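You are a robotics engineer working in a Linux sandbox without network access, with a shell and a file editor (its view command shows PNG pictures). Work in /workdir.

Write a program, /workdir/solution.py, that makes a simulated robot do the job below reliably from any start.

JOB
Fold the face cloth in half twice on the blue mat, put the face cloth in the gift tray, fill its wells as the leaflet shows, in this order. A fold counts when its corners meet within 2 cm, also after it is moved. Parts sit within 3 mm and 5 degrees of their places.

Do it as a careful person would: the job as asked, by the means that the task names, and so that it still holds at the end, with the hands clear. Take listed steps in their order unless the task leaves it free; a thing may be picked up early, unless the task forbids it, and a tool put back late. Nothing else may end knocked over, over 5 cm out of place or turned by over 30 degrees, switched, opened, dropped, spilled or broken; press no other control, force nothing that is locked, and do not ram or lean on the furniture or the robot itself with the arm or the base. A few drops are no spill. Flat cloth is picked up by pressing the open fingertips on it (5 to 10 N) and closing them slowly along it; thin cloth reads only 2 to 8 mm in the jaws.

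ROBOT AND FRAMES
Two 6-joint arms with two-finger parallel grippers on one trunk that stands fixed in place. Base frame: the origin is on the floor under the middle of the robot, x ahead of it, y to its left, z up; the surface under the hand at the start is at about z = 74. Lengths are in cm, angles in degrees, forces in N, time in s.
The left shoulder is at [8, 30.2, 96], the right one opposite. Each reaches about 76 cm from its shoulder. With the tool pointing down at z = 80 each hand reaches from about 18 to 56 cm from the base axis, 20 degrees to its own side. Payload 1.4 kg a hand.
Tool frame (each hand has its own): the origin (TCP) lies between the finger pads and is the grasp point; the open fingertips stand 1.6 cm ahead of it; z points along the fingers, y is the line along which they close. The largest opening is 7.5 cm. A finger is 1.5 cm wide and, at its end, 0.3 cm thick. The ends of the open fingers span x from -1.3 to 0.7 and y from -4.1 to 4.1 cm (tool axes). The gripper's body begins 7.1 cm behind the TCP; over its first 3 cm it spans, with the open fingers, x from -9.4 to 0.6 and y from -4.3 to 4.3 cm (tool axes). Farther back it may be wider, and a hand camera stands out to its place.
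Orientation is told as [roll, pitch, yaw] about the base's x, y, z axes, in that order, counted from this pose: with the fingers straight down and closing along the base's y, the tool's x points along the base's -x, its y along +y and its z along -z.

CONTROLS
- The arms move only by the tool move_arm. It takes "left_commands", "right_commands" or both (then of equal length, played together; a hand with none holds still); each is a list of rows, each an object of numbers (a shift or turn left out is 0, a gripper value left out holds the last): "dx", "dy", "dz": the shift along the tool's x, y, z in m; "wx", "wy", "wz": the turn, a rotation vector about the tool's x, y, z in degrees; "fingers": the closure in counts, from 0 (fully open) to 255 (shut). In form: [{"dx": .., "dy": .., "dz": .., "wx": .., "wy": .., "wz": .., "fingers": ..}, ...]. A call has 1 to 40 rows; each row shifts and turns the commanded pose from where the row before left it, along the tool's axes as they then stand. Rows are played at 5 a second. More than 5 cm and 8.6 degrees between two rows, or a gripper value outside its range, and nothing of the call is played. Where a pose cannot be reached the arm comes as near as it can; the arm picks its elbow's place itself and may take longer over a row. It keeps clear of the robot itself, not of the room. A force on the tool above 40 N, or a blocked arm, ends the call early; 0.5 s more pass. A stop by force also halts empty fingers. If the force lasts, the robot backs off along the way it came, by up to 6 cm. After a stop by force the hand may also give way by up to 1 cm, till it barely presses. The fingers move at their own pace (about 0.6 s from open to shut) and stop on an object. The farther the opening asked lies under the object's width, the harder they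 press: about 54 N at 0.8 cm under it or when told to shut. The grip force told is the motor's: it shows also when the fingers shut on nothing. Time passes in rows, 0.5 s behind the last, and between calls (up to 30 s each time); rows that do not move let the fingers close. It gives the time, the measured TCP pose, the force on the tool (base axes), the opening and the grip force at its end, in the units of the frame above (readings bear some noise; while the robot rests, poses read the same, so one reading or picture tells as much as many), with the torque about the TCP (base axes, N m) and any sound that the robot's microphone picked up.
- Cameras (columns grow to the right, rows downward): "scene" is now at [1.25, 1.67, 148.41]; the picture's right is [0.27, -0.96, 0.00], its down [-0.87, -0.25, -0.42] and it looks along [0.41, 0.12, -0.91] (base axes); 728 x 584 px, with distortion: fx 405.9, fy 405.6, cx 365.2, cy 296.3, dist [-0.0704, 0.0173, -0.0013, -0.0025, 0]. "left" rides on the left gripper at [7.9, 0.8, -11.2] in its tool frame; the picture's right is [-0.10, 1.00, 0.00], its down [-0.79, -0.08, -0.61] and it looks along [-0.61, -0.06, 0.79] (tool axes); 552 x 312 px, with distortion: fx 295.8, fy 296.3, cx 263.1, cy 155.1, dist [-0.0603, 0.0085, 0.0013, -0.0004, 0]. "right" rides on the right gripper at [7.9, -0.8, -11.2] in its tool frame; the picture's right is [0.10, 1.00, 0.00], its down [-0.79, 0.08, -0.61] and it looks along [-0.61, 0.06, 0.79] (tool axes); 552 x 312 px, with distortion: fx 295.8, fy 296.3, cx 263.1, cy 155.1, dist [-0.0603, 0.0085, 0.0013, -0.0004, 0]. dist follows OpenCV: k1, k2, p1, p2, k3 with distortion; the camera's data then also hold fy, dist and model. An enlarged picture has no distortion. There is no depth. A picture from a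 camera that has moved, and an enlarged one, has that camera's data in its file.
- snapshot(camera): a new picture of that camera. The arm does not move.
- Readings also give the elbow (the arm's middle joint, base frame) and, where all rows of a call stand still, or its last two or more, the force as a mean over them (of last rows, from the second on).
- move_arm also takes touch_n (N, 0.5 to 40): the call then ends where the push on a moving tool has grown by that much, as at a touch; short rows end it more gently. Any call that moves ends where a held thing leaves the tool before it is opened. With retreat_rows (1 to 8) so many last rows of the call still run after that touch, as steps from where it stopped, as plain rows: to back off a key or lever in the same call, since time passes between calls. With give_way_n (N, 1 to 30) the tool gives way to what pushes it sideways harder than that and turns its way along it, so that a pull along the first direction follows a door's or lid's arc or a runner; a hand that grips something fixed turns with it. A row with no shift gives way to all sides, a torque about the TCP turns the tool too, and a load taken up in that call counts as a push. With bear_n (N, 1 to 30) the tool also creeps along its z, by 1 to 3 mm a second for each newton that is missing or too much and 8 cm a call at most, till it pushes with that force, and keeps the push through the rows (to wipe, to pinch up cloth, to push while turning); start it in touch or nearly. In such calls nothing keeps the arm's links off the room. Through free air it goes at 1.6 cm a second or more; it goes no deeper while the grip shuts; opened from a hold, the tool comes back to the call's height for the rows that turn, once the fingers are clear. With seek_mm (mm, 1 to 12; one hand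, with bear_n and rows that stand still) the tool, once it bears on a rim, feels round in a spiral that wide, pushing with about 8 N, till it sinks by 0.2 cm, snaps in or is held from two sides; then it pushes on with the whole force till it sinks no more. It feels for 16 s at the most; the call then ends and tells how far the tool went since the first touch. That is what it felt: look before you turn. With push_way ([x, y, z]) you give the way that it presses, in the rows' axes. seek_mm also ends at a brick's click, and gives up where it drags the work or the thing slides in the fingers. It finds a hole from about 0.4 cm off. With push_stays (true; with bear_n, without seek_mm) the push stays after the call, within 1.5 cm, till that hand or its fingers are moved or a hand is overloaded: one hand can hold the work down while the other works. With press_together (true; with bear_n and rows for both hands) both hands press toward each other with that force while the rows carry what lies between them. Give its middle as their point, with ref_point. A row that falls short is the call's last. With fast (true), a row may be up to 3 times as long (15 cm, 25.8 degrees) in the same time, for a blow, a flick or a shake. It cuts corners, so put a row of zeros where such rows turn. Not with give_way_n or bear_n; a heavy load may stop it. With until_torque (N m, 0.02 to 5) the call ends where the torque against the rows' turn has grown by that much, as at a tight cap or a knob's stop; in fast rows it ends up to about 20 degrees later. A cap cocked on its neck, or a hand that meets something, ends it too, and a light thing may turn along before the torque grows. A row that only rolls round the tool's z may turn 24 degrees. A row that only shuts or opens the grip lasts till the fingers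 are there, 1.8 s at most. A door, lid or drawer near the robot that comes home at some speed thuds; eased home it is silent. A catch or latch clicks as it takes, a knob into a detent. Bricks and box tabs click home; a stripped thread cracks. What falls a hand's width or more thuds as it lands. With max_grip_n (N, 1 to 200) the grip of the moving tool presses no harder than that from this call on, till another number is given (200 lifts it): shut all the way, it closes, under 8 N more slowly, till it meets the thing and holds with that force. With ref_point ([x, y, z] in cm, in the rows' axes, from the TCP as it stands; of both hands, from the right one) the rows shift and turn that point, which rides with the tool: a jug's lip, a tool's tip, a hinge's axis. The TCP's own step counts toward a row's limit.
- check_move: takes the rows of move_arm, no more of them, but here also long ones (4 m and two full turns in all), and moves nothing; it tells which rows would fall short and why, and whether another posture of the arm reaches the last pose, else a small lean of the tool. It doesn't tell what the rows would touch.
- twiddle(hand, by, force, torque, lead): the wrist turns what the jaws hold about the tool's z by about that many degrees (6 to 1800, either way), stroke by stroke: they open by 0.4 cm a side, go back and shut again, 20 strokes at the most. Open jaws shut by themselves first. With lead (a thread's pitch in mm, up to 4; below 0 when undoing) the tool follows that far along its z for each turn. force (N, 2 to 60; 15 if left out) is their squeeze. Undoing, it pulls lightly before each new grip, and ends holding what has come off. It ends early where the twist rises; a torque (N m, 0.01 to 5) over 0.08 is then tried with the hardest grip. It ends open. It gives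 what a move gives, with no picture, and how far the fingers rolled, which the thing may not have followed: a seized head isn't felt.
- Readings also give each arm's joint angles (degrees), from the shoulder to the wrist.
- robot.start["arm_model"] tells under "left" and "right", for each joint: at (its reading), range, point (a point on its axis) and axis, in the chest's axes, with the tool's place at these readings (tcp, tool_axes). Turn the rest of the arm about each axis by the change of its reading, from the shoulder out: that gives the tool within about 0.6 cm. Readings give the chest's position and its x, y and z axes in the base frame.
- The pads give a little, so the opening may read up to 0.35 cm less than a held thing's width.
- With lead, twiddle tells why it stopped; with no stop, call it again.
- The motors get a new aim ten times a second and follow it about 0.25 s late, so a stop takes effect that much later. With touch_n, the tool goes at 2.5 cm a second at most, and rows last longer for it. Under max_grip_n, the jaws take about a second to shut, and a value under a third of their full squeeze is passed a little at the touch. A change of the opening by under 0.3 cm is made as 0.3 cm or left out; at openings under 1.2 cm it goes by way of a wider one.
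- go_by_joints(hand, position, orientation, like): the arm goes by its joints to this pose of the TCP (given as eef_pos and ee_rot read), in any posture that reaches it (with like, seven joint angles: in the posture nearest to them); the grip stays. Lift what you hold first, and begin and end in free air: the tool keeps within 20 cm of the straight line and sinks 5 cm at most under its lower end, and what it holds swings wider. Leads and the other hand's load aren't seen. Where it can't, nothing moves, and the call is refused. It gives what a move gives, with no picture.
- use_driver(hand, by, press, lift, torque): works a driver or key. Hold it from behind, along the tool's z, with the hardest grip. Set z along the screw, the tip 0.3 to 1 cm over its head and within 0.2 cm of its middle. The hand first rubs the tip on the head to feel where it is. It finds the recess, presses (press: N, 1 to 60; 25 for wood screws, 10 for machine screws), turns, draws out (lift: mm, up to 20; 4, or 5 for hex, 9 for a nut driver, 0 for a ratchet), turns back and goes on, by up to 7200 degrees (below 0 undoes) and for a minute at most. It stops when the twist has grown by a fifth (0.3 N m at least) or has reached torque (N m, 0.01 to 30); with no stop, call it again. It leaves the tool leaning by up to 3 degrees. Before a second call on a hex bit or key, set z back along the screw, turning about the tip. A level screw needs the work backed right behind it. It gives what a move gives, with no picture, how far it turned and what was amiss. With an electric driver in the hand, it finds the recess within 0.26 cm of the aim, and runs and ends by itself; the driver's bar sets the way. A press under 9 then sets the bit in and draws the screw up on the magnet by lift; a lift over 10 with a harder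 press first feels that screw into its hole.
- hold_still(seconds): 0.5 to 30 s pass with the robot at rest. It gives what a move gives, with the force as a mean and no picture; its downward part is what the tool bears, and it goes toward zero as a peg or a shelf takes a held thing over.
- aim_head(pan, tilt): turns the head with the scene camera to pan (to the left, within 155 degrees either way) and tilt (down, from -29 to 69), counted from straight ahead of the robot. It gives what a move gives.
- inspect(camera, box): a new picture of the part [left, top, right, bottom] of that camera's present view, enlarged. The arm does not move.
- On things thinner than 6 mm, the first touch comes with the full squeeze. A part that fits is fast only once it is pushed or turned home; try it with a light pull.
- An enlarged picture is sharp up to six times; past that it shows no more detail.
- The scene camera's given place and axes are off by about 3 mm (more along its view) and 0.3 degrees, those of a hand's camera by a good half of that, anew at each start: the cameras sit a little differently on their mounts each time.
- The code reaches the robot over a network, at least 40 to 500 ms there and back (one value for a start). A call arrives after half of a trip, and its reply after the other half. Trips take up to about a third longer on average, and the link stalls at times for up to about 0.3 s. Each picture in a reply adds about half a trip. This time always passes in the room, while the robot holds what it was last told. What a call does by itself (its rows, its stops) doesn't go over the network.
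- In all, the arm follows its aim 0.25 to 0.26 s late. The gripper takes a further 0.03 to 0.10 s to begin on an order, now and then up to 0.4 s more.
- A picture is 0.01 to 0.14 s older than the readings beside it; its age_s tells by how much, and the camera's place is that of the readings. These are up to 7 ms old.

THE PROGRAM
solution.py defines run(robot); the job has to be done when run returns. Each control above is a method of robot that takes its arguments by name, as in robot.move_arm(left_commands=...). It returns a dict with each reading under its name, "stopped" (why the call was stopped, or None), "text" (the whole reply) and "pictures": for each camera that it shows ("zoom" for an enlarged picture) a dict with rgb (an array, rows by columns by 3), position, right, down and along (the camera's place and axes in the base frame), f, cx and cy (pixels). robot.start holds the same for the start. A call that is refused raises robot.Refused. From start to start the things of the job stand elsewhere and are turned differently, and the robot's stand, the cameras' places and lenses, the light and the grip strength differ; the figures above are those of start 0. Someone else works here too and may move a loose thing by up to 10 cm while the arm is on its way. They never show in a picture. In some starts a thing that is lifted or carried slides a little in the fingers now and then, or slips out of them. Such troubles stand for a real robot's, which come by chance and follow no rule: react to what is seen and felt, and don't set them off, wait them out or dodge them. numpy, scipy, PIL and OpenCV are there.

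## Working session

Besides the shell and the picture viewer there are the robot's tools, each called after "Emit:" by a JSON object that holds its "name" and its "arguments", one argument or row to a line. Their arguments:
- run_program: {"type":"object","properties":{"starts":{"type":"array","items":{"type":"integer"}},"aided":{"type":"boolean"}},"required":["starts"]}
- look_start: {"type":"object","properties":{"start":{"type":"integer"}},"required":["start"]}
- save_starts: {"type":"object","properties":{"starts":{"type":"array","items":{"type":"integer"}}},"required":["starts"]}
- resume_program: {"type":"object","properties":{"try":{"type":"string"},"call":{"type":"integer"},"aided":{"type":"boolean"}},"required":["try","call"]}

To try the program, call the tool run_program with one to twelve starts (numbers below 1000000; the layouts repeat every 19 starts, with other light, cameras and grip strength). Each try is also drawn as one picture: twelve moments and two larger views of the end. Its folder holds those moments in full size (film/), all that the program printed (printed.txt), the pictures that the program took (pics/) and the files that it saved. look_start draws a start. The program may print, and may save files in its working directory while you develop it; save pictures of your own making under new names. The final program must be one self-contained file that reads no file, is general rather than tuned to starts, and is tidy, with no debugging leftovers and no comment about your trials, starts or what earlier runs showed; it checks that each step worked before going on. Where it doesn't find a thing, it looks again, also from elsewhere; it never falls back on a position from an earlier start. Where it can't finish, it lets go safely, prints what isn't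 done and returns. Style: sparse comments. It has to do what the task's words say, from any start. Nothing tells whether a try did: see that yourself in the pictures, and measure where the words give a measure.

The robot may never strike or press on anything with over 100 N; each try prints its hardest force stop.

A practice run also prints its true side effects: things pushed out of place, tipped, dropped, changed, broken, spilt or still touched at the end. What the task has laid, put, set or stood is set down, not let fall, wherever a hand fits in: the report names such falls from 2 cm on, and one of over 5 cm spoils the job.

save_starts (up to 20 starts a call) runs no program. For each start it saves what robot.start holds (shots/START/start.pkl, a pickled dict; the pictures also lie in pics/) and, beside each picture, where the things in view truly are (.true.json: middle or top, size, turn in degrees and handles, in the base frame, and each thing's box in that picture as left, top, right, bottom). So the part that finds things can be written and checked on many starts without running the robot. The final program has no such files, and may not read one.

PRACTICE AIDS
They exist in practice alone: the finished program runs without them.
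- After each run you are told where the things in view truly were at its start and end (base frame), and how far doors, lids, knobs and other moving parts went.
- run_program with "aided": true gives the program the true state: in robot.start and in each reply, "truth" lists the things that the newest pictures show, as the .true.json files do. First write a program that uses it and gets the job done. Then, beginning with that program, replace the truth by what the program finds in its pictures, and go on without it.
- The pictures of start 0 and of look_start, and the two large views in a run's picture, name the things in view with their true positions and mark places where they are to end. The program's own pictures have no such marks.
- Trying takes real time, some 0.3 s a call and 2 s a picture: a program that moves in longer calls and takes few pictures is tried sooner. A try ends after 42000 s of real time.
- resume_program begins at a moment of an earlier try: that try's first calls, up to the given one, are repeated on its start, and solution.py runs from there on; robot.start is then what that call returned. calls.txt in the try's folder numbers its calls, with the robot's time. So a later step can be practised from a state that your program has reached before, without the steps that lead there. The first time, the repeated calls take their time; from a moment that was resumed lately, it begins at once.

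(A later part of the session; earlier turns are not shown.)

```bash
cd /workdir && cat src/i_worker.py src/c_motion.py
```

```text
class Worker(Body):
    """The robot at the table: what it has seen there, and its ways between the things."""
    PARKED = {'left': (116, 33, 99, 0, 0, 0), 'right': (-35, 24, 98, 0, 0, 0)}
    GAZES = ((24, 58), (50, 62), (-8, 62))

    def __init__(self, robot):
        super().__init__(robot)
        self.room = Room()
        self.gaze = self.view = self.mat = self.mat_front = self.mat_area = self.back = None
        self.tray = self.board = self.ground = None
        self.goods, self.found, self.packed, self.cloth_packed = make_goods(), {}, [], False
        self.doubts, self.trail = [], 52

    def raised(self, hand, pose, z):
        """That pose, lifted to at least z and drawn in as far as the arm needs for it."""
        polar = hand.kin.polar(*pose)
        if polar[2] >= z:
            return pose
        x = grid(np.arange(0, 12, 1.5), np.arange(0, 31, 10))
        x = x[np.argsort(x[:, 0] + x[:, 1] / 5)]
        polar[2] = z
        p, R = hand.kin.pose(polar - x[:, :1] * [0, 1, 0, 0, 0, 0] - x[:, 1:] * [0, 0, 0, 0, 0, 1])
        best = np.minimum(hand.margin(p, R), 2.5).argmax()
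        return p[best], R[best]

    def route(self, hand, p, R):
        """The way up, and the way round and down to this pose, as low as it can be."""
        hand.resync()
        load, enough, bulges = (None, 1.5, (0,)) if hand.load is None else (hand.load.points, 1.1, (0, 5, -5, 10, -10, 15, -15))
        for z, bulge in product(np.arange(MAT_Z + 3, MAT_Z + 27, 1.5 if load is None else 0.8), bulges):
            start, goal = self.raised(hand, hand.aim, z), self.raised(hand, (p, R), z)
            poses = hand.kin.arc(start, goal, 48, bulge)
            if bulge and hand.margin(*poses)[4:-4].min() < 3:
                continue
            gaps = self.room.clearance(hand, *poses, hand.opening, (), load)
            if gaps.min() > enough or gaps.min() > min(gaps[0], gaps[-1]) - 0.2 and z > MAT_Z + 12:
                break
        else:
            bulge = 0
        count = 1 + int(max(dist(start[0], goal[0]) / 6 + abs(bulge) / 2, np.linalg.norm(to_rotvec(start[1].T @ goal[1])) / 22,
                            abs(hand.kin.polar(*start)[3] - hand.kin.polar(*goal)[3]) / 22))
        onward = list(zip(*hand.kin.arc(start, goal, count, bulge))) + [(p, R)] * int(goal[0][2] > p[2] + 0.01)
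        return [start] * (start is not hand.aim), onward

    def travel(self, hand, p, R):
        up, onward = self.route(hand, p, R)
        if up:
            self.move({hand: up})
            self.settle([hand], 0.4, 1)
        self.move({hand: onward}, step=4.3 if hand.load is None else 3.1)

    def parked(self, hand):
        return dist(hand.p, hand.kin.pose(self.PARKED[hand.name])[0]) < 3

    def park(self, *hands):
        paths = {hand: sum(self.route(hand, *hand.kin.pose(self.PARKED[hand.name])), [])
                 for hand in hands or self.hands if not self.parked(hand)}
        if paths:
            length = max(map(len, paths.values()))
            self.move({hand: path + path[-1:] * (length - len(path)) for hand, path in paths.items()})

    def turn_head(self, gaze):
        if gaze != self.gaze:
            self.robot.aim_head(pan=gaze[0], tilt=gaze[1])
            self.gaze, self.view = gaze, self.snap()

    def find_mat(self):
        self.turn_head(self.GAZES[0])
        self.mat = mat_colour(self.view, cover(self.view, [at(rectangle((18, 35), (42, 20)), MAT_Z)]))
        blue = colour_shares(self.view, self.mat)['mat']
        strip = grid(np.arange(20.5, 40, 0.25), np.arange(-5, 45, 1.0), [MAT_Z]).reshape(-1, 50, 3)
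        rows = sample(blue, self.view.project(strip)).mean(1)
        self.mat_front = strip[np.argmax(rows > 0.6 * rows.max()), 0, 0]
        patches = ndi.label(ndi.binary_opening(blue > 0.5, iterations=2))[0]
        largest = patches == 1 + np.bincount(patches.ravel(), minlength=2)[1:].argmax()
        self.mat_area = outline_round(self.view.on_level(np.argwhere(largest)[::7, ::-1], MAT_Z))

    def spot_wooden(self, kind, known, hiding=()):
        """The tray or the board, where it was known to be or elsewhere in view; None if it is not made out."""
        for thing, enough in [(copy.copy(known), 0.6)] * (known is not None) + [(None, 0.5)]:
            if thing is None:
                view = self.snap()
                thing = search_wooden(view, kind, self.robot_in(view) | cover(view, hiding), known)
            view = self.zoom(self.view, thing.box(), 10)
            hidden = self.robot_in(view) | cover(view, list(hiding) + (self.contents(thing) if kind is Tray else []))
            if fit_wooden(view, thing, (10, 6, 4, 3, 2), hidden) > enough:
                return thing

    def find_wooden(self, kind, known):
        for gaze in self.GAZES:
            self.turn_head(gaze)
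            thing = self.spot_wooden(kind, known)
            if thing:
                break
        self.turn_head(self.GAZES[0])
        if not thing:
            raise Mishap('the %s is not to be seen' % kind.__name__.lower())
        return thing

    def find_tray(self):
        self.note_tray(self.find_wooden(Tray, self.tray))

    def tray_moved(self, hiding=()):
        """Looks, as far as the arms and these solids let it be seen, whether the tray is still in its place."""
        tray = self.spot_wooden(Tray, self.tray, hiding)
        if tray and dist(tray.box(), self.tray.box()).max() > 0.7:
            self.hold_still(2)
            self.note_tray(self.spot_wooden(Tray, tray, hiding) or tray)
            return True
        return False

    def note_tray(self, tray):
        self.tray = tray
        self.room.put('tray', tray.solids())
        self.room.put('cloth', self.cloth_solid(tray))
        for good in self.packed:
            self.place(seated(good, tray))
        self.back = max(59.0, tray.box()[:, 0].max() + 2)
        self.room.put('leaflet', [at(rectangle((15, 45), (self.back + 15 + step / 3, 10)), MAT_Z + step + 6) for step in range(0, 25, 6)])

    def cloth_solid(self, tray):
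        return [tray.world(grid((-14.7, 1.7), (-8.2, 8.2), (0.5, 4.0)))] * self.cloth_packed

    def contents(self, tray):
        return self.cloth_solid(tray) + [seated(good, tray).solid() for good in self.packed]

    def place(self, found):
        self.found[found.good.name] = found
        self.room.put(found.good.name, [found.solid()])

    def lose(self, good, near):
        """Forgets where a good is; the search for it begins near there."""
        self.found.pop(good.name, None)
        self.room.put(good.name, [])
        self.trail = near[1]

    def doubt(self, found):
        self.doubts.append(found)
        self.lose(found.good, found.p)

    def others(self, good):
        return [found.solid() for found in self.found.values() if found.good is not good]

    def sight(self, view, near, hiding=(), floor=0.0):
        return Sight(view, self.mat, near, self.robot_in(view) | cover(view, hiding), floor)

    def follow_goods(self):
        """Fits the loose goods anew where they were, and forgets those that have gone."""
        known = [found for found in self.found.values() if found.good not in self.packed]
        if known:
            points = np.vstack([found.solid() for found in known])
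            sight = self.sight(self.zoom(self.view, points, 12), points.mean(0))
        for before in known:
            found = refit(sight, before, self.ground, (0.3, 0.3, 3, 3, 3), (0.2, 0.15, 0.1, 0.08, 0.08))
            self.place(found)
            if found.score < max(0.7, 0.8 * before.score):
                self.lose(found.good, found.p)

    def search(self, goods, area, hiding=()):
        """The likeliest poses of these goods in that part of the table."""
        view = self.zoom(self.view, [at(area, MAT_Z), at(area, MAT_Z + 6)])
        sight = self.sight(view, at(area.mean(0), MAT_Z), self.others(None) + list(hiding))
        return [found for found in (seek_good(sight, good, self.ground, area) for good in goods) if found]

    def seek_goods(self):
        """Searches the mat, part by part, and then the tray for the goods whose places are not known."""
        def lost():
            return [good for good in self.goods if good.name not in self.found]
        strips = [(self.trail, 0.0)] + [(y, 0.1) for y in (52, 14, -22) if abs(y - self.trail) > 8]
        parts = [(rectangle((23, 26), (37, y)), [self.tray.box()], odds) for y, odds in strips] + [(self.tray.box()[:4, :2], [], 0.2)]
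        options = []
        for gaze, (area, hiding, odds) in product(self.GAZES, parts):
            if not lost():
                break
            self.turn_head(gaze)
            for found in self.search(lost(), area, hiding):
                doubts = sum(doubt.good is found.good and dist(doubt.p, found.p) < 2.5 for doubt in self.doubts)
                options.append((found.score - odds - 0.12 * doubts, found))
            enough = 1.03 if hiding else 0.8 if gaze != self.GAZES[-1] else 0.62
            for worth, found in sorted(options, key=lambda option: -option[0]):
                if worth > enough and found.good in lost():
                    self.place(found)
        self.turn_head(self.GAZES[0])

    def close_look(self, found):
        """The good's pose from an enlarged picture, whichever way up it lies."""
        sight, good = self.sight(self.zoom(self.view, found.solid(), 12), found.p), found.good
        other = seek_good(sight, good, self.ground, circle(4, found.p[:2])) or found
        options = [found, other] + [other.flipped()] * (turns_left(other.R) == 1)
        fits = [refit(sight, one, self.ground, (0.2, 0.2, 3, 6, 6), FINE) for one in options]
        best, lead = max(fits, key=lambda fit: fit.score), 0.1 if turns_left(found.R) else 0.04
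        best = best if best.score > fits[0].score + lead else fits[0]
        self.place(best.flipped() if sight.reads_upside_down(best) else best)
        return self.found[good.name]

    def survey(self):
        self.find_tray()
        self.board = self.find_wooden(Board, self.board)
        self.room.put('board', [self.board.box()])
        self.ground = Ground(self.board, self.tray, self.cloth_packed)
        self.follow_goods()
        self.seek_goods()

    def fingers_in(self, view, hand):
        return cover(view, [solid @ hand.R.T + hand.p for solid in finger_solids(hand.opening)], 4)

    def robot_in(self, view):
        """A mask of the arms and their stand in a picture of the scene camera."""
        cube, solids = grid((-1, 1), (-1, 1), (-1, 1)), [STAND]
        for hand in self.hands:
            joints = hand.kin.chain(hand.p, hand.R)[1][1:5]
            solids += [np.vstack([a + 4.5 * cube, b + 4.5 * cube]) for a, b in zip(joints, joints[1:])]
            parts = finger_solids(hand.opening) + [CAMERA + 2 * cube, hand.kin.wrist + UP * 3 + 4.5 * cube]
            parts += [] if hand.load is None else [hand.load.points]
            solids += [part @ hand.R.T + hand.p for part in parts]
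        return cover(view, solids, 2)

    def view_tray(self, hand):
        """Looks at the tray with the wrist turned three ways, and more if a look fails."""
        x = grid(np.arange(-180, 180, 15), np.arange(-10, 41, 10), (-20, 0, 20), (22, 26, 30, 34), (2, 8))
        R = grip_axes(*x[:, :3].T)
        gaze = R @ unit([-0.55, 0, 0.84])
        p = self.tray.world(x[:, 4:] * [1, 0, 0]) - gaze * x[:, 3:4] - R @ CAMERA
        fit = np.nonzero((p[:, 2] > MAT_Z + 9) & (self.room.ease(hand, p, R, 7.5) > 1.9))[0]
        roll = hand.kin.chain(p[fit], R[fit])[0][:, 5]
        cost = x[fit, 3] / 8 + 3 * gaze[fit, 2] + abs(x[fit, 2]) / 60 - x[fit, 4] / 12
        for tried, wanted in enumerate((-70, 0, 70, 35, -35)):
            if len(hand.looks) >= 3 or tried - len(hand.looks) > 1 or not len(fit):
                break
            best = fit[np.argmin(cost + abs(roll - wanted) / 20)]
            self.travel(hand, p[best], R[best])
            view = self.snap(hand)
            placed = place_camera(view, self.tray, self.fingers_in(view, hand), (6.0, 2.0) if len(hand.looks) < 2 else (2.0, 0.7))
            if placed:
                hand.learn(view.shifted(placed[0]), placed[1])
        self.park(hand)

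    def calibrate(self, hand):
        """Learns an arm's errors; looks taken while the tray was moved are thrown away."""
        for _ in range(3):
            before = self.tray.box()
            self.view_tray(hand)
            self.find_tray()
            if dist(before, self.tray.box()).max() < 0.4 and len(hand.looks) > 1:
                return
            hand.forget()
        raise Mishap('the %s camera does not make out the tray' % hand.name)

    def get_ready(self):
        self.park()
        self.find_mat()
        self.survey()
        for hand in self.hands:
            self.calibrate(hand)


class Mishap(Exception):
    """A step did not work."""


def persist(step, back_off, done, most):
    """Repeats a step until the work is done, and backs off after each mishap."""
    mishap = None
    for _ in range(most):
        try:
            if mishap:
                print('Trying again, as %s.' % mishap)
                back_off()
            mishap = None
            step()
        except Mishap as raised:
            mishap = raised
        if done():
            return
    raise mishap or Mishap('the tries ran out')


class Hand:
    """One arm. Its joints read with constant errors, which are learnt from its camera's pictures of the tray."""
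    # Joint offsets, turn and shift of the arm's base, turn and shift of the camera's mount.
    FAULT_SPREAD = np.array([0.6, 0.6, 0.7, 2.5, 2.5, 3.0] + [0.3] * 3 + [0.5] * 3 + [0.2] * 6)
    PLAY = np.array([0.25] * 3 + [0.1] * 3)

    def __init__(self, name, start):
        self.name, self.side = name, 1 if name == 'left' else -1
        self.kin = Kinematics(start['arm_model'][name], np.array(start['chest position'], float))
        self.fault, self.looks, self.load = np.zeros(18), [], None
        self.read(start)
        self.resync()
        self.width = self.opening

    def forget(self):
        self.fault, self.looks = np.zeros(18), []
        self.p, self.R = self.reading
        self.resync()

    def read(self, reply):
        self.reading = np.array(reply[self.name + '_eef_pos'], float), from_rpy(reply[self.name + '_ee_rot'])
        self.opening, self.grip = float(reply[self.name + '_opening']), float(reply[self.name + '_gripper_force'])
        self.p, self.R = self.true(*self.reading, self.fault)

    def resync(self):
        self.order, self.aim = self.reading, (self.p, self.R)

    def true(self, p, R, fault):
        """Where the tool truly is when it is read at this pose."""
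        _, points, axes = self.kin.chain(p, R)
        spins = [axis * offset for axis, offset in zip(axes, fault)]
        for point, spin in zip(points[::-1] + [at((40, 0), MAT_Z)], spins[::-1] + [fault[6:9]]):
            Q = from_rotvec(spin)
            p, R = point + apply(Q, p - point), Q @ R
        return p + fault[9:12], R

    def told(self, p, R, rounds=4):
        """The pose to ask for, to get the tool truly to this one."""
        q, Q = p, R
        for _ in range(rounds):
            a, A = self.true(q, Q, self.fault)
            q, Q = q + p - a, R @ A.swapaxes(-1, -2) @ Q
        return q, Q

    def margin(self, p, R):
        return self.kin.margin(*self.told(p, R, 1))

    def camera(self, mount, reading, fault):
        p, R = self.true(*reading, fault)
        return p + R @ (mount[0] + fault[15:]), R @ from_rotvec(fault[12:15]) @ mount[1]

    def learn(self, view, covariance):
        """Takes in a picture whose camera has been put in its true place."""
        def misses(fault):
            found = [fault / self.FAULT_SPREAD]
            for view, weight in self.looks:
                p, R = self.camera(view.mount, view.reading, fault)
                found.append(weight @ np.r_[to_rotvec(R @ view.R.T), p - view.pos])
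            return np.concatenate(found)
        self.looks.append((view, np.linalg.cholesky(np.linalg.inv(covariance + np.diag(self.PLAY ** 2))).T))
        self.fault = least_squares(misses, self.fault, loss='soft_l1', f_scale=2, diff_step=1e-4, max_nfev=8).x
        self.p, self.R = self.true(*self.reading, self.fault)
        self.aim = self.true(*self.order, self.fault)

    def rows_to(self, order, count, width):
        (start, axes), rows = self.order, []
        whole = to_rotvec(axes.T @ order[1])
        for share in np.arange(1, count + 1) / count:
            p, R = self.order
            q, Q = self.kin.within_reach(start + (order[0] - start) * share, axes @ from_rotvec(whole * share))
            shift, spin = R.T @ (q - p), to_rotvec(R.T @ Q)
            shift, spin = (v * min(1, most / (np.linalg.norm(v) + 1e-9)) for v, most in ((shift, 4.95), (spin, 8.5)))
            rows.append(dict(zip(('dx', 'dy', 'dz', 'wx', 'wy', 'wz'), np.r_[(shift / 100).round(5), spin.round(2)].tolist())))
            if width != self.width:
                rows[-1]['fingers'] = counts(self.width + (width - self.width) * share)
            self.order = p + R @ shift, R @ from_rotvec(spin)
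        self.width = width
        return rows


def counts(width):
    return int(round(255 * (1 - np.clip(width, 0, 7.5) / 7.5)))


class Body:
    """The robot's calls, in true poses."""

    def __init__(self, robot):
        self.robot = robot
        self.hands = self.left, self.right = Hand('left', robot.start), Hand('right', robot.start)

    def note(self, reply):
        for hand in self.hands:
            if hand.name + '_eef_pos' in reply:
                hand.read(reply)
        return reply

    def play(self, rows, may_stop=False, **options):
        for first in range(0, max(map(len, rows.values())), 40):
            commands = {hand.name + '_commands': some[first:first + 40] for hand, some in rows.items()}
            try:
                reply = self.note(self.robot.move_arm(**commands, **options))
            except self.robot.Refused as refusal:
                reply = {'stopped': 'a move was refused: %s' % refusal}
            stop = reply['stopped'] or next((key for key in reply if 'out of reach' in key), None)
            if stop or 'bear_n' in options:
                for hand in rows:
                    hand.resync()
            if stop and not may_stop:
                raise Mishap(stop)
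            if stop:
                return stop

    def move(self, paths, step=4.3, spin=7.5, **options):
        """Straight lines through {hand: [(place, axes), ...]}, the hands in step; a third entry is the opening."""
        rows = {hand: [] for hand in paths}
        for goals in zip(*paths.values()):
            orders = [hand.told(np.asarray(goal[0], float), goal[1]) for hand, goal in zip(paths, goals)]
            count = max(max(dist(p, hand.order[0]) / step, np.linalg.norm(to_rotvec(hand.order[1].T @ R)) / spin)
                        for hand, (p, R) in zip(paths, orders))
            for hand, goal, order in zip(paths, goals, orders):
                rows[hand] += hand.rows_to(order, max(1, int(np.ceil(count))), goal[2] if len(goal) > 2 else hand.width)
                hand.aim = np.asarray(goal[0], float), goal[1]
        return self.play(rows, **options)

    def go(self, hand, p, R=None, **options):
        return self.move({hand: [(p, hand.aim[1] if R is None else R)]}, **options)

    def stay(self, hand, count, **options):
        return self.play({hand: [{'dx': 0.0}] * count}, **options)

    def hold_still(self, seconds):
        self.note(self.robot.hold_still(seconds=seconds))

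    def jaws(self, hands, width, **options):
        for hand in hands:
            hand.width = width
        return self.play({hand: [{'fingers': counts(width)}] for hand in hands}, **options)

    def settle(self, hands, within=0.12, rounds=3):
        """Makes up for what the soft joints leave the tools short of their aims."""
        aims = {hand: [hand.aim] for hand in hands}
        for _ in range(rounds):
            if all(dist(hand.p, hand.aim[0]) < within for hand in hands):
                break
            for hand in hands:
                hand.resync()
            self.move(aims)

    def snap(self, hand=None):
        camera = hand.name if hand else 'scene'
        view = View(self.note(self.robot.snapshot(camera=camera))['pictures'][camera])
        if hand:
            p, R = view.reading = hand.reading
            view.mount = R.T @ (view.pos - p), R.T @ view.R
            view.pos, view.R = hand.camera(view.mount, view.reading, hand.fault)
        return view

    def zoom(self, view, points, pad=6):
        px = view.project(np.reshape(points, (-1, 3)))
        lo = np.clip(px.min(0) - pad, 0, [view.w - 20, view.h - 20])
        hi = np.clip(px.max(0) + pad, lo + 19, [view.w - 1, view.h - 1])
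        box = [int(lo[0]), int(lo[1]), int(hi[0]), int(hi[1])]
        return View(self.note(self.robot.inspect(camera='scene', box=box))['pictures']['zoom'])
```

```bash
cd /workdir && cat exp/log.py exp/glog.py exp/full.py; cat tools/t76.py; cat tools/keep.sh
```

```text
import pickle, time, traceback
np.set_printoptions(precision=1, suppress=True, linewidth=200)
TRAYS = {0: [43.5, -9.1], 1: [34.8, -13.6], 2: [33.3, 1.6], 3: [38.1, -16.0], 4: [35.0, -18.1], 5: [38.8, -7.8], 6: [37.2, -21.2], 7: [36.2, -16.1], 8: [38.7, -21.5], 9: [35.4, -2.5], 10: [47.1, -3.0], 11: [32.5, -17.3], 12: [42.7, 0.9], 13: [35.2, -19.8], 14: [35.6, -18.7], 15: [36.8, -6.4], 16: [33.3, -14.8], 17: [33.2, -5.3], 18: [35.6, -12.1]}
ARM_MODEL = {'left': {'at': [-7.2, 15.17, 0.0, 92.04, 72.65, 90.25, -7.48], 'range': [[-148.0, 173.0], [-88.0, 118.0], [0.0, 0.0], [2.0, 175.0], [-88.0, 88.0], [2.0, 178.0], [-118.0, 118.0]], 'point': [[6.0, 30.0, -4.09], [7.98, 30.25, 0.0], [7.98, 30.25, 0.0], [14.84, 31.11, 25.48], [39.82, 34.27, 23.96], [43.76, 34.77, 16.57], [39.85, 34.29, 13.03]], 'axis': [[0.0, 0.0, -1.0], [-0.1253, 0.9921, 0.0], [0.0, 0.0, 0.0], [-0.1253, 0.9921, 0.0], [-0.1253, 0.9921, 0.0], [0.9921, 0.1253, 0.0025], [-0.0019, -0.0046, 1.0]], 'slides': [False, False, False, False, False, False, False], 'tcp': [35.47, 34.37, -0.08], 'tool_axes': [[-1.0, 0.0049, -0.0019], [0.0049, 1.0, 0.0046], [0.0019, 0.0046, -1.0]]}, 'right': {'at': [49.86, 28.6, 0.0, 73.27, 77.72, 89.64, 49.62], 'range': [[-148.0, 173.0], [-88.0, 118.0], [0.0, 0.0], [2.0, 175.0], [-88.0, 88.0], [2.0, 178.0], [-118.0, 118.0]], 'point': [[6.0, -30.0, -4.09], [7.29, -28.47, 0.0], [7.29, -28.47, 0.0], [15.43, -18.81, 23.18], [31.68, 0.46, 24.01], [34.27, 3.52, 16.64], [31.72, 0.54, 13.08]], 'axis': [[0.0, 0.0, 1.0], [-0.7645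, 0.6446, 0.0], [0.0, 0.0, 0.0], [-0.7645, 0.6446, 0.0], [-0.7645, 0.6446, 0.0], [-0.6446, -0.7645, -0.0072], [-0.0001, 0.0096, -1.0]], 'slides': [False, False, False, False, False, False, False], 'tcp': [27.32, 0.64, -0.01], 'tool_axes': [[-1.0, -0.0042, 0.0001], [-0.0042, 0.9999, 0.0096], [-0.0001, 0.0096, -1.0]]}}
T0, STATE, LOG = time.time(), {'time': 0, 'truth': {}}, []


def log(*a):
    with open('log.txt', 'a') as f:
        print('%4.0f/%4.0f' % (STATE['time'], time.time() - T0), *a, file=f)


def remember(reply):
    STATE['time'], STATE['reply'] = reply.get('time', STATE['time']), reply
    for t in reply.get('truth', []):
        if 'centre' in t:
            STATE['truth'][t['name']] = dict(t, time=STATE['time'])


def cloth():
    t = STATE['truth'].get('face cloth')
    return '' if not t else str(t['own_corners']).replace(', ', ',') + ' o%.2f t%.1f' % (t['lies_open'], t['top_z']) + ' (old)' * (t['time'] < STATE['time'] - 1)


def mismatch():
    t = STATE['truth'].get('face cloth')
    if not t:
        return ''
    c = np.array(t['own_corners'])[:, :2]
    return ' '.join('%d%d:%.1f' % (i, j, dist(c[i], c[j])) for i, j in ((0, 3), (1, 2), (0, 1), (2, 3), (0, 2), (1, 3)) if dist(c[i], c[j]) < 12)


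_note, _play = Body.note, Body.play


def note(self, reply):
    remember(reply)
    return _note(self, reply)


def play(self, rows, may_stop=False, **options):
    try:
        return _play(self, rows, may_stop, **options)
    finally:
        r = STATE['reply']
        log('  ', '%dr' % max(map(len, rows.values())), *(k for k in options if k != 'push_way'), r['stopped'] or '',
            *('%s%s e%s Fz%.0f o%.2f' % (h.name[0], h.p, (10 * (h.p - h.aim[0])).round().astype(int), r[h.name + '_force'][2], h.opening) for h in rows),
            cloth() if STATE.get('cloth') else '')
        if r['stopped'] or any('out of reach' in k for k in r):
            log('TEXT', r['text'].replace('\n', ' | ')[:900])


Body.note, Body.play = note, play


def traced(cls, *names):
    for name in names:
        def wrapper(self, *a, _f=getattr(cls, name), _n=name, **k):
            log('>', _n)
            out = _f(self, *a, **k)
            if out is not None:
                log('<', _n, str(out).replace('\n', '')[:200])
            return out
        setattr(cls, name, wrapper)


def layout(robot):
    remember(robot.start)
    robot.start.setdefault('arm_model', ARM_MODEL)
    t = STATE['truth'].get('gift tray')
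    return min(TRAYS, key=lambda n: dist(TRAYS[n], t['centre'][:2])) if t else -1


def rel(ahead):
    c = np.array(STATE['truth']['face cloth']['own_corners'])[:, :2]
    M = np.array([way(ahead), way(ahead + 90)])[:, :2]
    pairs = [(i, j) for i in range(4) for j in range(i) if dist(c[i], c[j]) < 12]
    return ' '.join('%d-%d(%.1f %.1f)' % (i, j, *(M @ (c[i] - c[j]))) for i, j in pairs if i + j != 2 and i + j != 4) + ' max %.1f' % max([dist(c[i], c[j]) for i, j in pairs] or [99])

NAMES = dict(tin='balm tin', fizzer='bath fizzer', bottle='bath oil bottle', brush='nail brush', soap='lilac soap')
TRUE_WELL = {k: v.mean(0) for k, v in Tray.WELLS.items()}


def true_good(name):
    t, tr = STATE['truth'].get(NAMES[name]), STATE['truth'].get('gift tray')
    if not t:
        return ''
    c = np.array(t['centre'], float)
    loc = (c - tr['centre']) @ turn(UP, tr['yaw'] + 90)
    off = loc[:2] - TRUE_WELL[name]
    return '%s t%s y%s' % (c, t['tilt'], t['yaw']) + (' WELL%s' % (10 * off).round().astype(int)) * int(abs(off).max() < 3) + ' (old)' * (t['time'] < STATE['time'] - 1)


def note_good(self, what, hand, view, seen, before):
    if what == 'seat':
        seat = seated(seen.good, self.worker.tray)
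        log('    seat', seen.good.name, 'in %.2f (%.1f) free %.2f d%s t%.0f' % (seen.score, 10 * dist(seen.p, seat.p), before.score, (10 * (before.p - seat.p)).round().astype(int), tilt_of(before.R)), true_good(seen.good.name))
        hand = self.worker.left
    else:
        log('   ', what, 'd%s r%s s%.2f' % ((10 * (seen.p - before.p) @ (hand.R if what == 'feel' else np.eye(3))).round().astype(int),
            (to_rotvec(seen.R @ before.R.T) @ hand.R).round().astype(int), seen.score), true_good(seen.good.name))
    im, g = view.rgb.copy(), seen.good
    eye = (view.pos - seen.p) @ seen.R
    a, b = (((eye - g.points) * n).sum(-1) > 0 for n in (g.one, g.other))
    for q in view.project(g.points[np.where(g.smooth, a ^ b, a | b)] @ seen.R.T + seen.p):
        cv2.circle(im, tuple(np.round(q * 8).astype(int)), 8, (255, 0, 0), -1, cv2.LINE_AA, 3)
    STATE['n'] = STATE.get('n', 0) + 1
    if what != 'well':
        cv2.imwrite('g%03d_%s_%s.png' % (STATE['n'], what, g.name), im[..., ::-1])
        pickle.dump(dict(view=view.__dict__, p=hand.p, R=hand.R, o=hand.opening, mat=self.worker.mat, name=g.name, before=(before.p, before.R),
                         seen=(seen.p, seen.R), truth=STATE['truth'], tray=self.worker.tray.pose), open('g%03d_%s.pkl' % (STATE['n'], what), 'wb'))


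Packer.note = note_good
_plan = Planner.plan


def plan(self, found):
    STATE['good'] = found.good.name
    out = _plan(self, found)
    log('PLAN', found.good.name, found.p, 'tilt %.0f s%.2f' % (tilt_of(found.R), found.score), true_good(found.good.name), '->', out[0].name, 'yaw %.0f lean %d w%.1f fit %.1f' % (out[1].yaw, out[1].lean, out[1].width, self.best[1]), out[2])
    return out


Planner.plan = plan
_print = print


def print(*a, **k):
    if not k:
        log('PRINT', *a)
    _print(*a, **k)

_cloth = cloth
cloth = lambda: true_good(STATE['good']) if STATE.get('good') else _cloth()
_pc = place_camera


def place_camera(*a):
    out = _pc(*a)
    log('    tray', out and 'x%s sd%s' % (out[0], (10 * np.sqrt(np.diag(out[1]))).round(1)))
    return out

traced(Folder, 'pinch', 'plan_drag', 'laid_corners', 'quad', 'corner_leads', 'unmoved', 'plan_spread', 'back_off')
traced(Worker, 'tray_moved')
traced(Packer, 'try_well', 'back_off')
_fw = fit_wooden


def fit_wooden(view, thing, reaches, hidden=None):
    out = _fw(view, thing, reaches, hidden)
    if reaches[0] == 10:
        log('    wood', type(thing).__name__, thing.pose, '%.2f' % out)
    return out


def dump(w, f):
    pickle.dump({'%.1f' % STATE['time']: ([h.fault.tolist() for h in w.hands], f.ahead, f.side)}, open('state.pkl', 'ab'))


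def after(cls, name, then):
    def wrapper(self, *a, _f=getattr(cls, name), **k):
        STATE['good'] = a[0].name if name == 'pack' else STATE.get('good')
        out = _f(self, *a, **k)
        then(self, *a)
        return out
    setattr(cls, name, wrapper)


def cloth_step(name):
    def then(f):
        f.worker.snap()
        dump(f.worker, f)
        if 'face cloth' in STATE['truth']:
            log('==', name, cloth(), f.side, rel(f.ahead))
    after(Folder, name, then)


for _n in ('fold_once', 'fold_twice', 'to_tray'):
    cloth_step(_n)
after(Packer, 'pack', lambda k, g: log('==', g.name, true_good(g.name)))
after(Worker, 'get_ready', lambda w: (log('== ready', *[(len(h.looks), h.fault[:6]) for h in w.hands], *['%s %.2f' % (n, f.score) for n, f in w.found.items()]), STATE.update(cloth=1)))
_sighted = Folder.sighted


def sighted(self, hold, height):
    out = _sighted(self, hold, height)
    log('    sighted', hold.hand.name, 'none' if out is hold else '%.2f' % ((out.edge - hold.edge) @ -way(hold.inward)), hold.edge, '%.0f' % hold.inward, 'lean', hold.lean)
    return out


Folder.sighted = sighted
_onto = Folder.onto_end


def onto_end(self, hold, corner):
    out = _onto(self, hold, corner)
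    log('    onto_end %.2f' % ((out.edge - hold.edge) @ way(hold.inward)))
    return out


Folder.onto_end = onto_end
traced(Folder, 'put_back')
_bear = Packer.bear


def bear(self, hand, force, rows, **k):
    g = hand.load.good
    if force == 5 and NAMES[g.name] in STATE['truth']:
        t, tr = STATE['truth'][NAMES[g.name]], STATE['truth']['gift tray']
        off = np.array(t['centre']) - tr['centre'] - turn(UP, tr['yaw'] + 90) @ at(TRUE_WELL[g.name], 0)
        log('    AIM', g.name, hand.name, 'lean', hand.load.lean, 'w', hand.load.width, (10 * off @ turn(UP, heading(-hand.R[:, 0]))).round()[:2])
    return _bear(self, hand, force, rows, **k)


Packer.bear = bear
_run = run


def run(robot):
    log('layout', layout(robot))
    try:
        _run(robot)
    except Exception as e:
        log(traceback.format_exc())
        print(repr(e))
    robot.aim_head(pan=0, tilt=58)
    t = STATE['truth'].get('gift tray')
    if t:
        w = Body(robot)
        w.zoom(w.snap(), np.array(t['centre']) + grid((-17, 17), (-17, 17), [0]))
        log('== end', *[n + ' ' + true_good(n).split('WELL')[-1] for n in NAMES], _cloth(), rel(0))
"""corner offsets (a, b) relative to corner 1 on the mat after fold 2 and in the tray after letting go; tuning"""
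import sys,re,pickle,glob,numpy as np
np.set_printoptions(precision=2,suppress=True,linewidth=200)
def load(r):
    L=open(r+'/log.txt').read().split('\n')
    st={}
    with open(r+'/state.pkl','rb') as f:
        while True:
            try: st.update(pickle.load(f))
            except EOFError: break
    _,ahead,side=list(st.values())[0]
    C=lambda l:np.array(eval(re.search(r'\[\[.*\]\]',l)[0]))
    i=[k for k,l in enumerate(L) if '== fold_twice' in l][0];j=[k for k,l in enumerate(L) if '== to_tray' in l][0]
    a=np.radians(ahead);M=np.array([[np.cos(a),np.sin(a)],[side*np.sin(a),-side*np.cos(a)]])
    c0=C([l for l in L if '== fold_once' in l][0]);u=c0[:,:2]@M.T;order=np.lexsort((c0[:,2],u[:,1]<u[:,1].mean()));order=order[[0,1,3,2]]
    one=c0[order][:,:2]@M.T
    mat=C(L[i])[order][:,:2]@M.T
    rows=[l for l in L[i:j] if re.search(r' \d+r .*\[\[',l)]
    k=[n for n,l in enumerate(rows) if re.search(r' [78]r .* o[4567]\.\d\d',l) and 'bear_n' not in l][-1]
    # heading of the lay-down from the hand's motion
    P=lambda l:np.array(re.search(r'[lr]\[([-\d. ]+)\] e',l)[1].split(),float)
    m=[l for l in L[i:j+1] if '## laid' in l]
    if m:
        d={int(a):(float(b),float(c)) for a,b,c in re.findall(r'(\d)\((\S+) (\S+) \S+\)',m[0])}
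        tray=np.array([d[o] for o in order])*[1,-side]
    else:
        v=P(rows[k-5])[:2]-P(rows[k-1])[:2];an=np.arctan2(v[1],v[0])
        tray=C(rows[k+1])[order][:,:2]@np.array([[np.cos(an),np.sin(an)],[side*np.sin(an),-side*np.cos(an)]]).T
    return np.r_[one[1]-one[0],one[2]-one[3]],mat-mat[0],tray-tray[0]
def mx(c): return np.linalg.norm(c[...,:,None,:]-c[...,None,:,:],axis=-1).max((-1,-2))
if __name__=='__main__':
    D={}
    for r in sorted(sum((glob.glob('/workdir/data/r%s_*'%n) for n in sys.argv[1:]),[])):
        try: D[r[-7:]]=load(r)
        except Exception as e: print(r,repr(e));continue
        o,m,t=D[r[-7:]];print(r[-7:],'one',o,'mat',m[1:].ravel().round(1),'%.1f'%mx(m),'d',(t-m)[1:].ravel().round(1),'%.1f'%mx(t))
    last=[k for k in D if k[:3]==sys.argv[-1]]
    mats=np.array([D[k][1] for k in last]);ds=np.array([v[2]-v[1] for v in D.values()])
    print('mat',mats.mean(0)[1:].ravel(),mats.std(0)[1:].ravel());print('d',ds.mean(0)[1:].ravel(),ds.std(0)[1:].ravel())
    def sh(s): return np.array([[0,0],[s[0],s[2]],[s[1]+s[3],s[4]-s[2]],[s[3],s[4]]])
    rng=np.random.default_rng(0);noise=rng.normal(0,0.12,(len(mats),len(ds),4,2))
    def cost(s):
        m=mats[:,None]+sh(s)+noise;v=np.maximum(mx(m),mx(m+ds[None]))
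        return (1/(1+np.exp(-(v-1.9)/0.12))).mean(),(v>2).mean(),np.median(v)
    from scipy.optimize import minimize
    print('now',cost(np.zeros(5)));r=minimize(lambda s:cost(s)[0],np.zeros(5),method='Powell');print('static lead, moving lead, aside, end shift, end run',r.x,cost(r.x))
#!/bin/bash
# keep.sh RUN: copy logs and pkls
cd /workdir; for d in runs/$1_start*; do n=${d##*start}; mkdir -p data/r$1_$n; cp $d/log.txt $d/*.pkl data/r$1_$n/ 2>/dev/null; done
```

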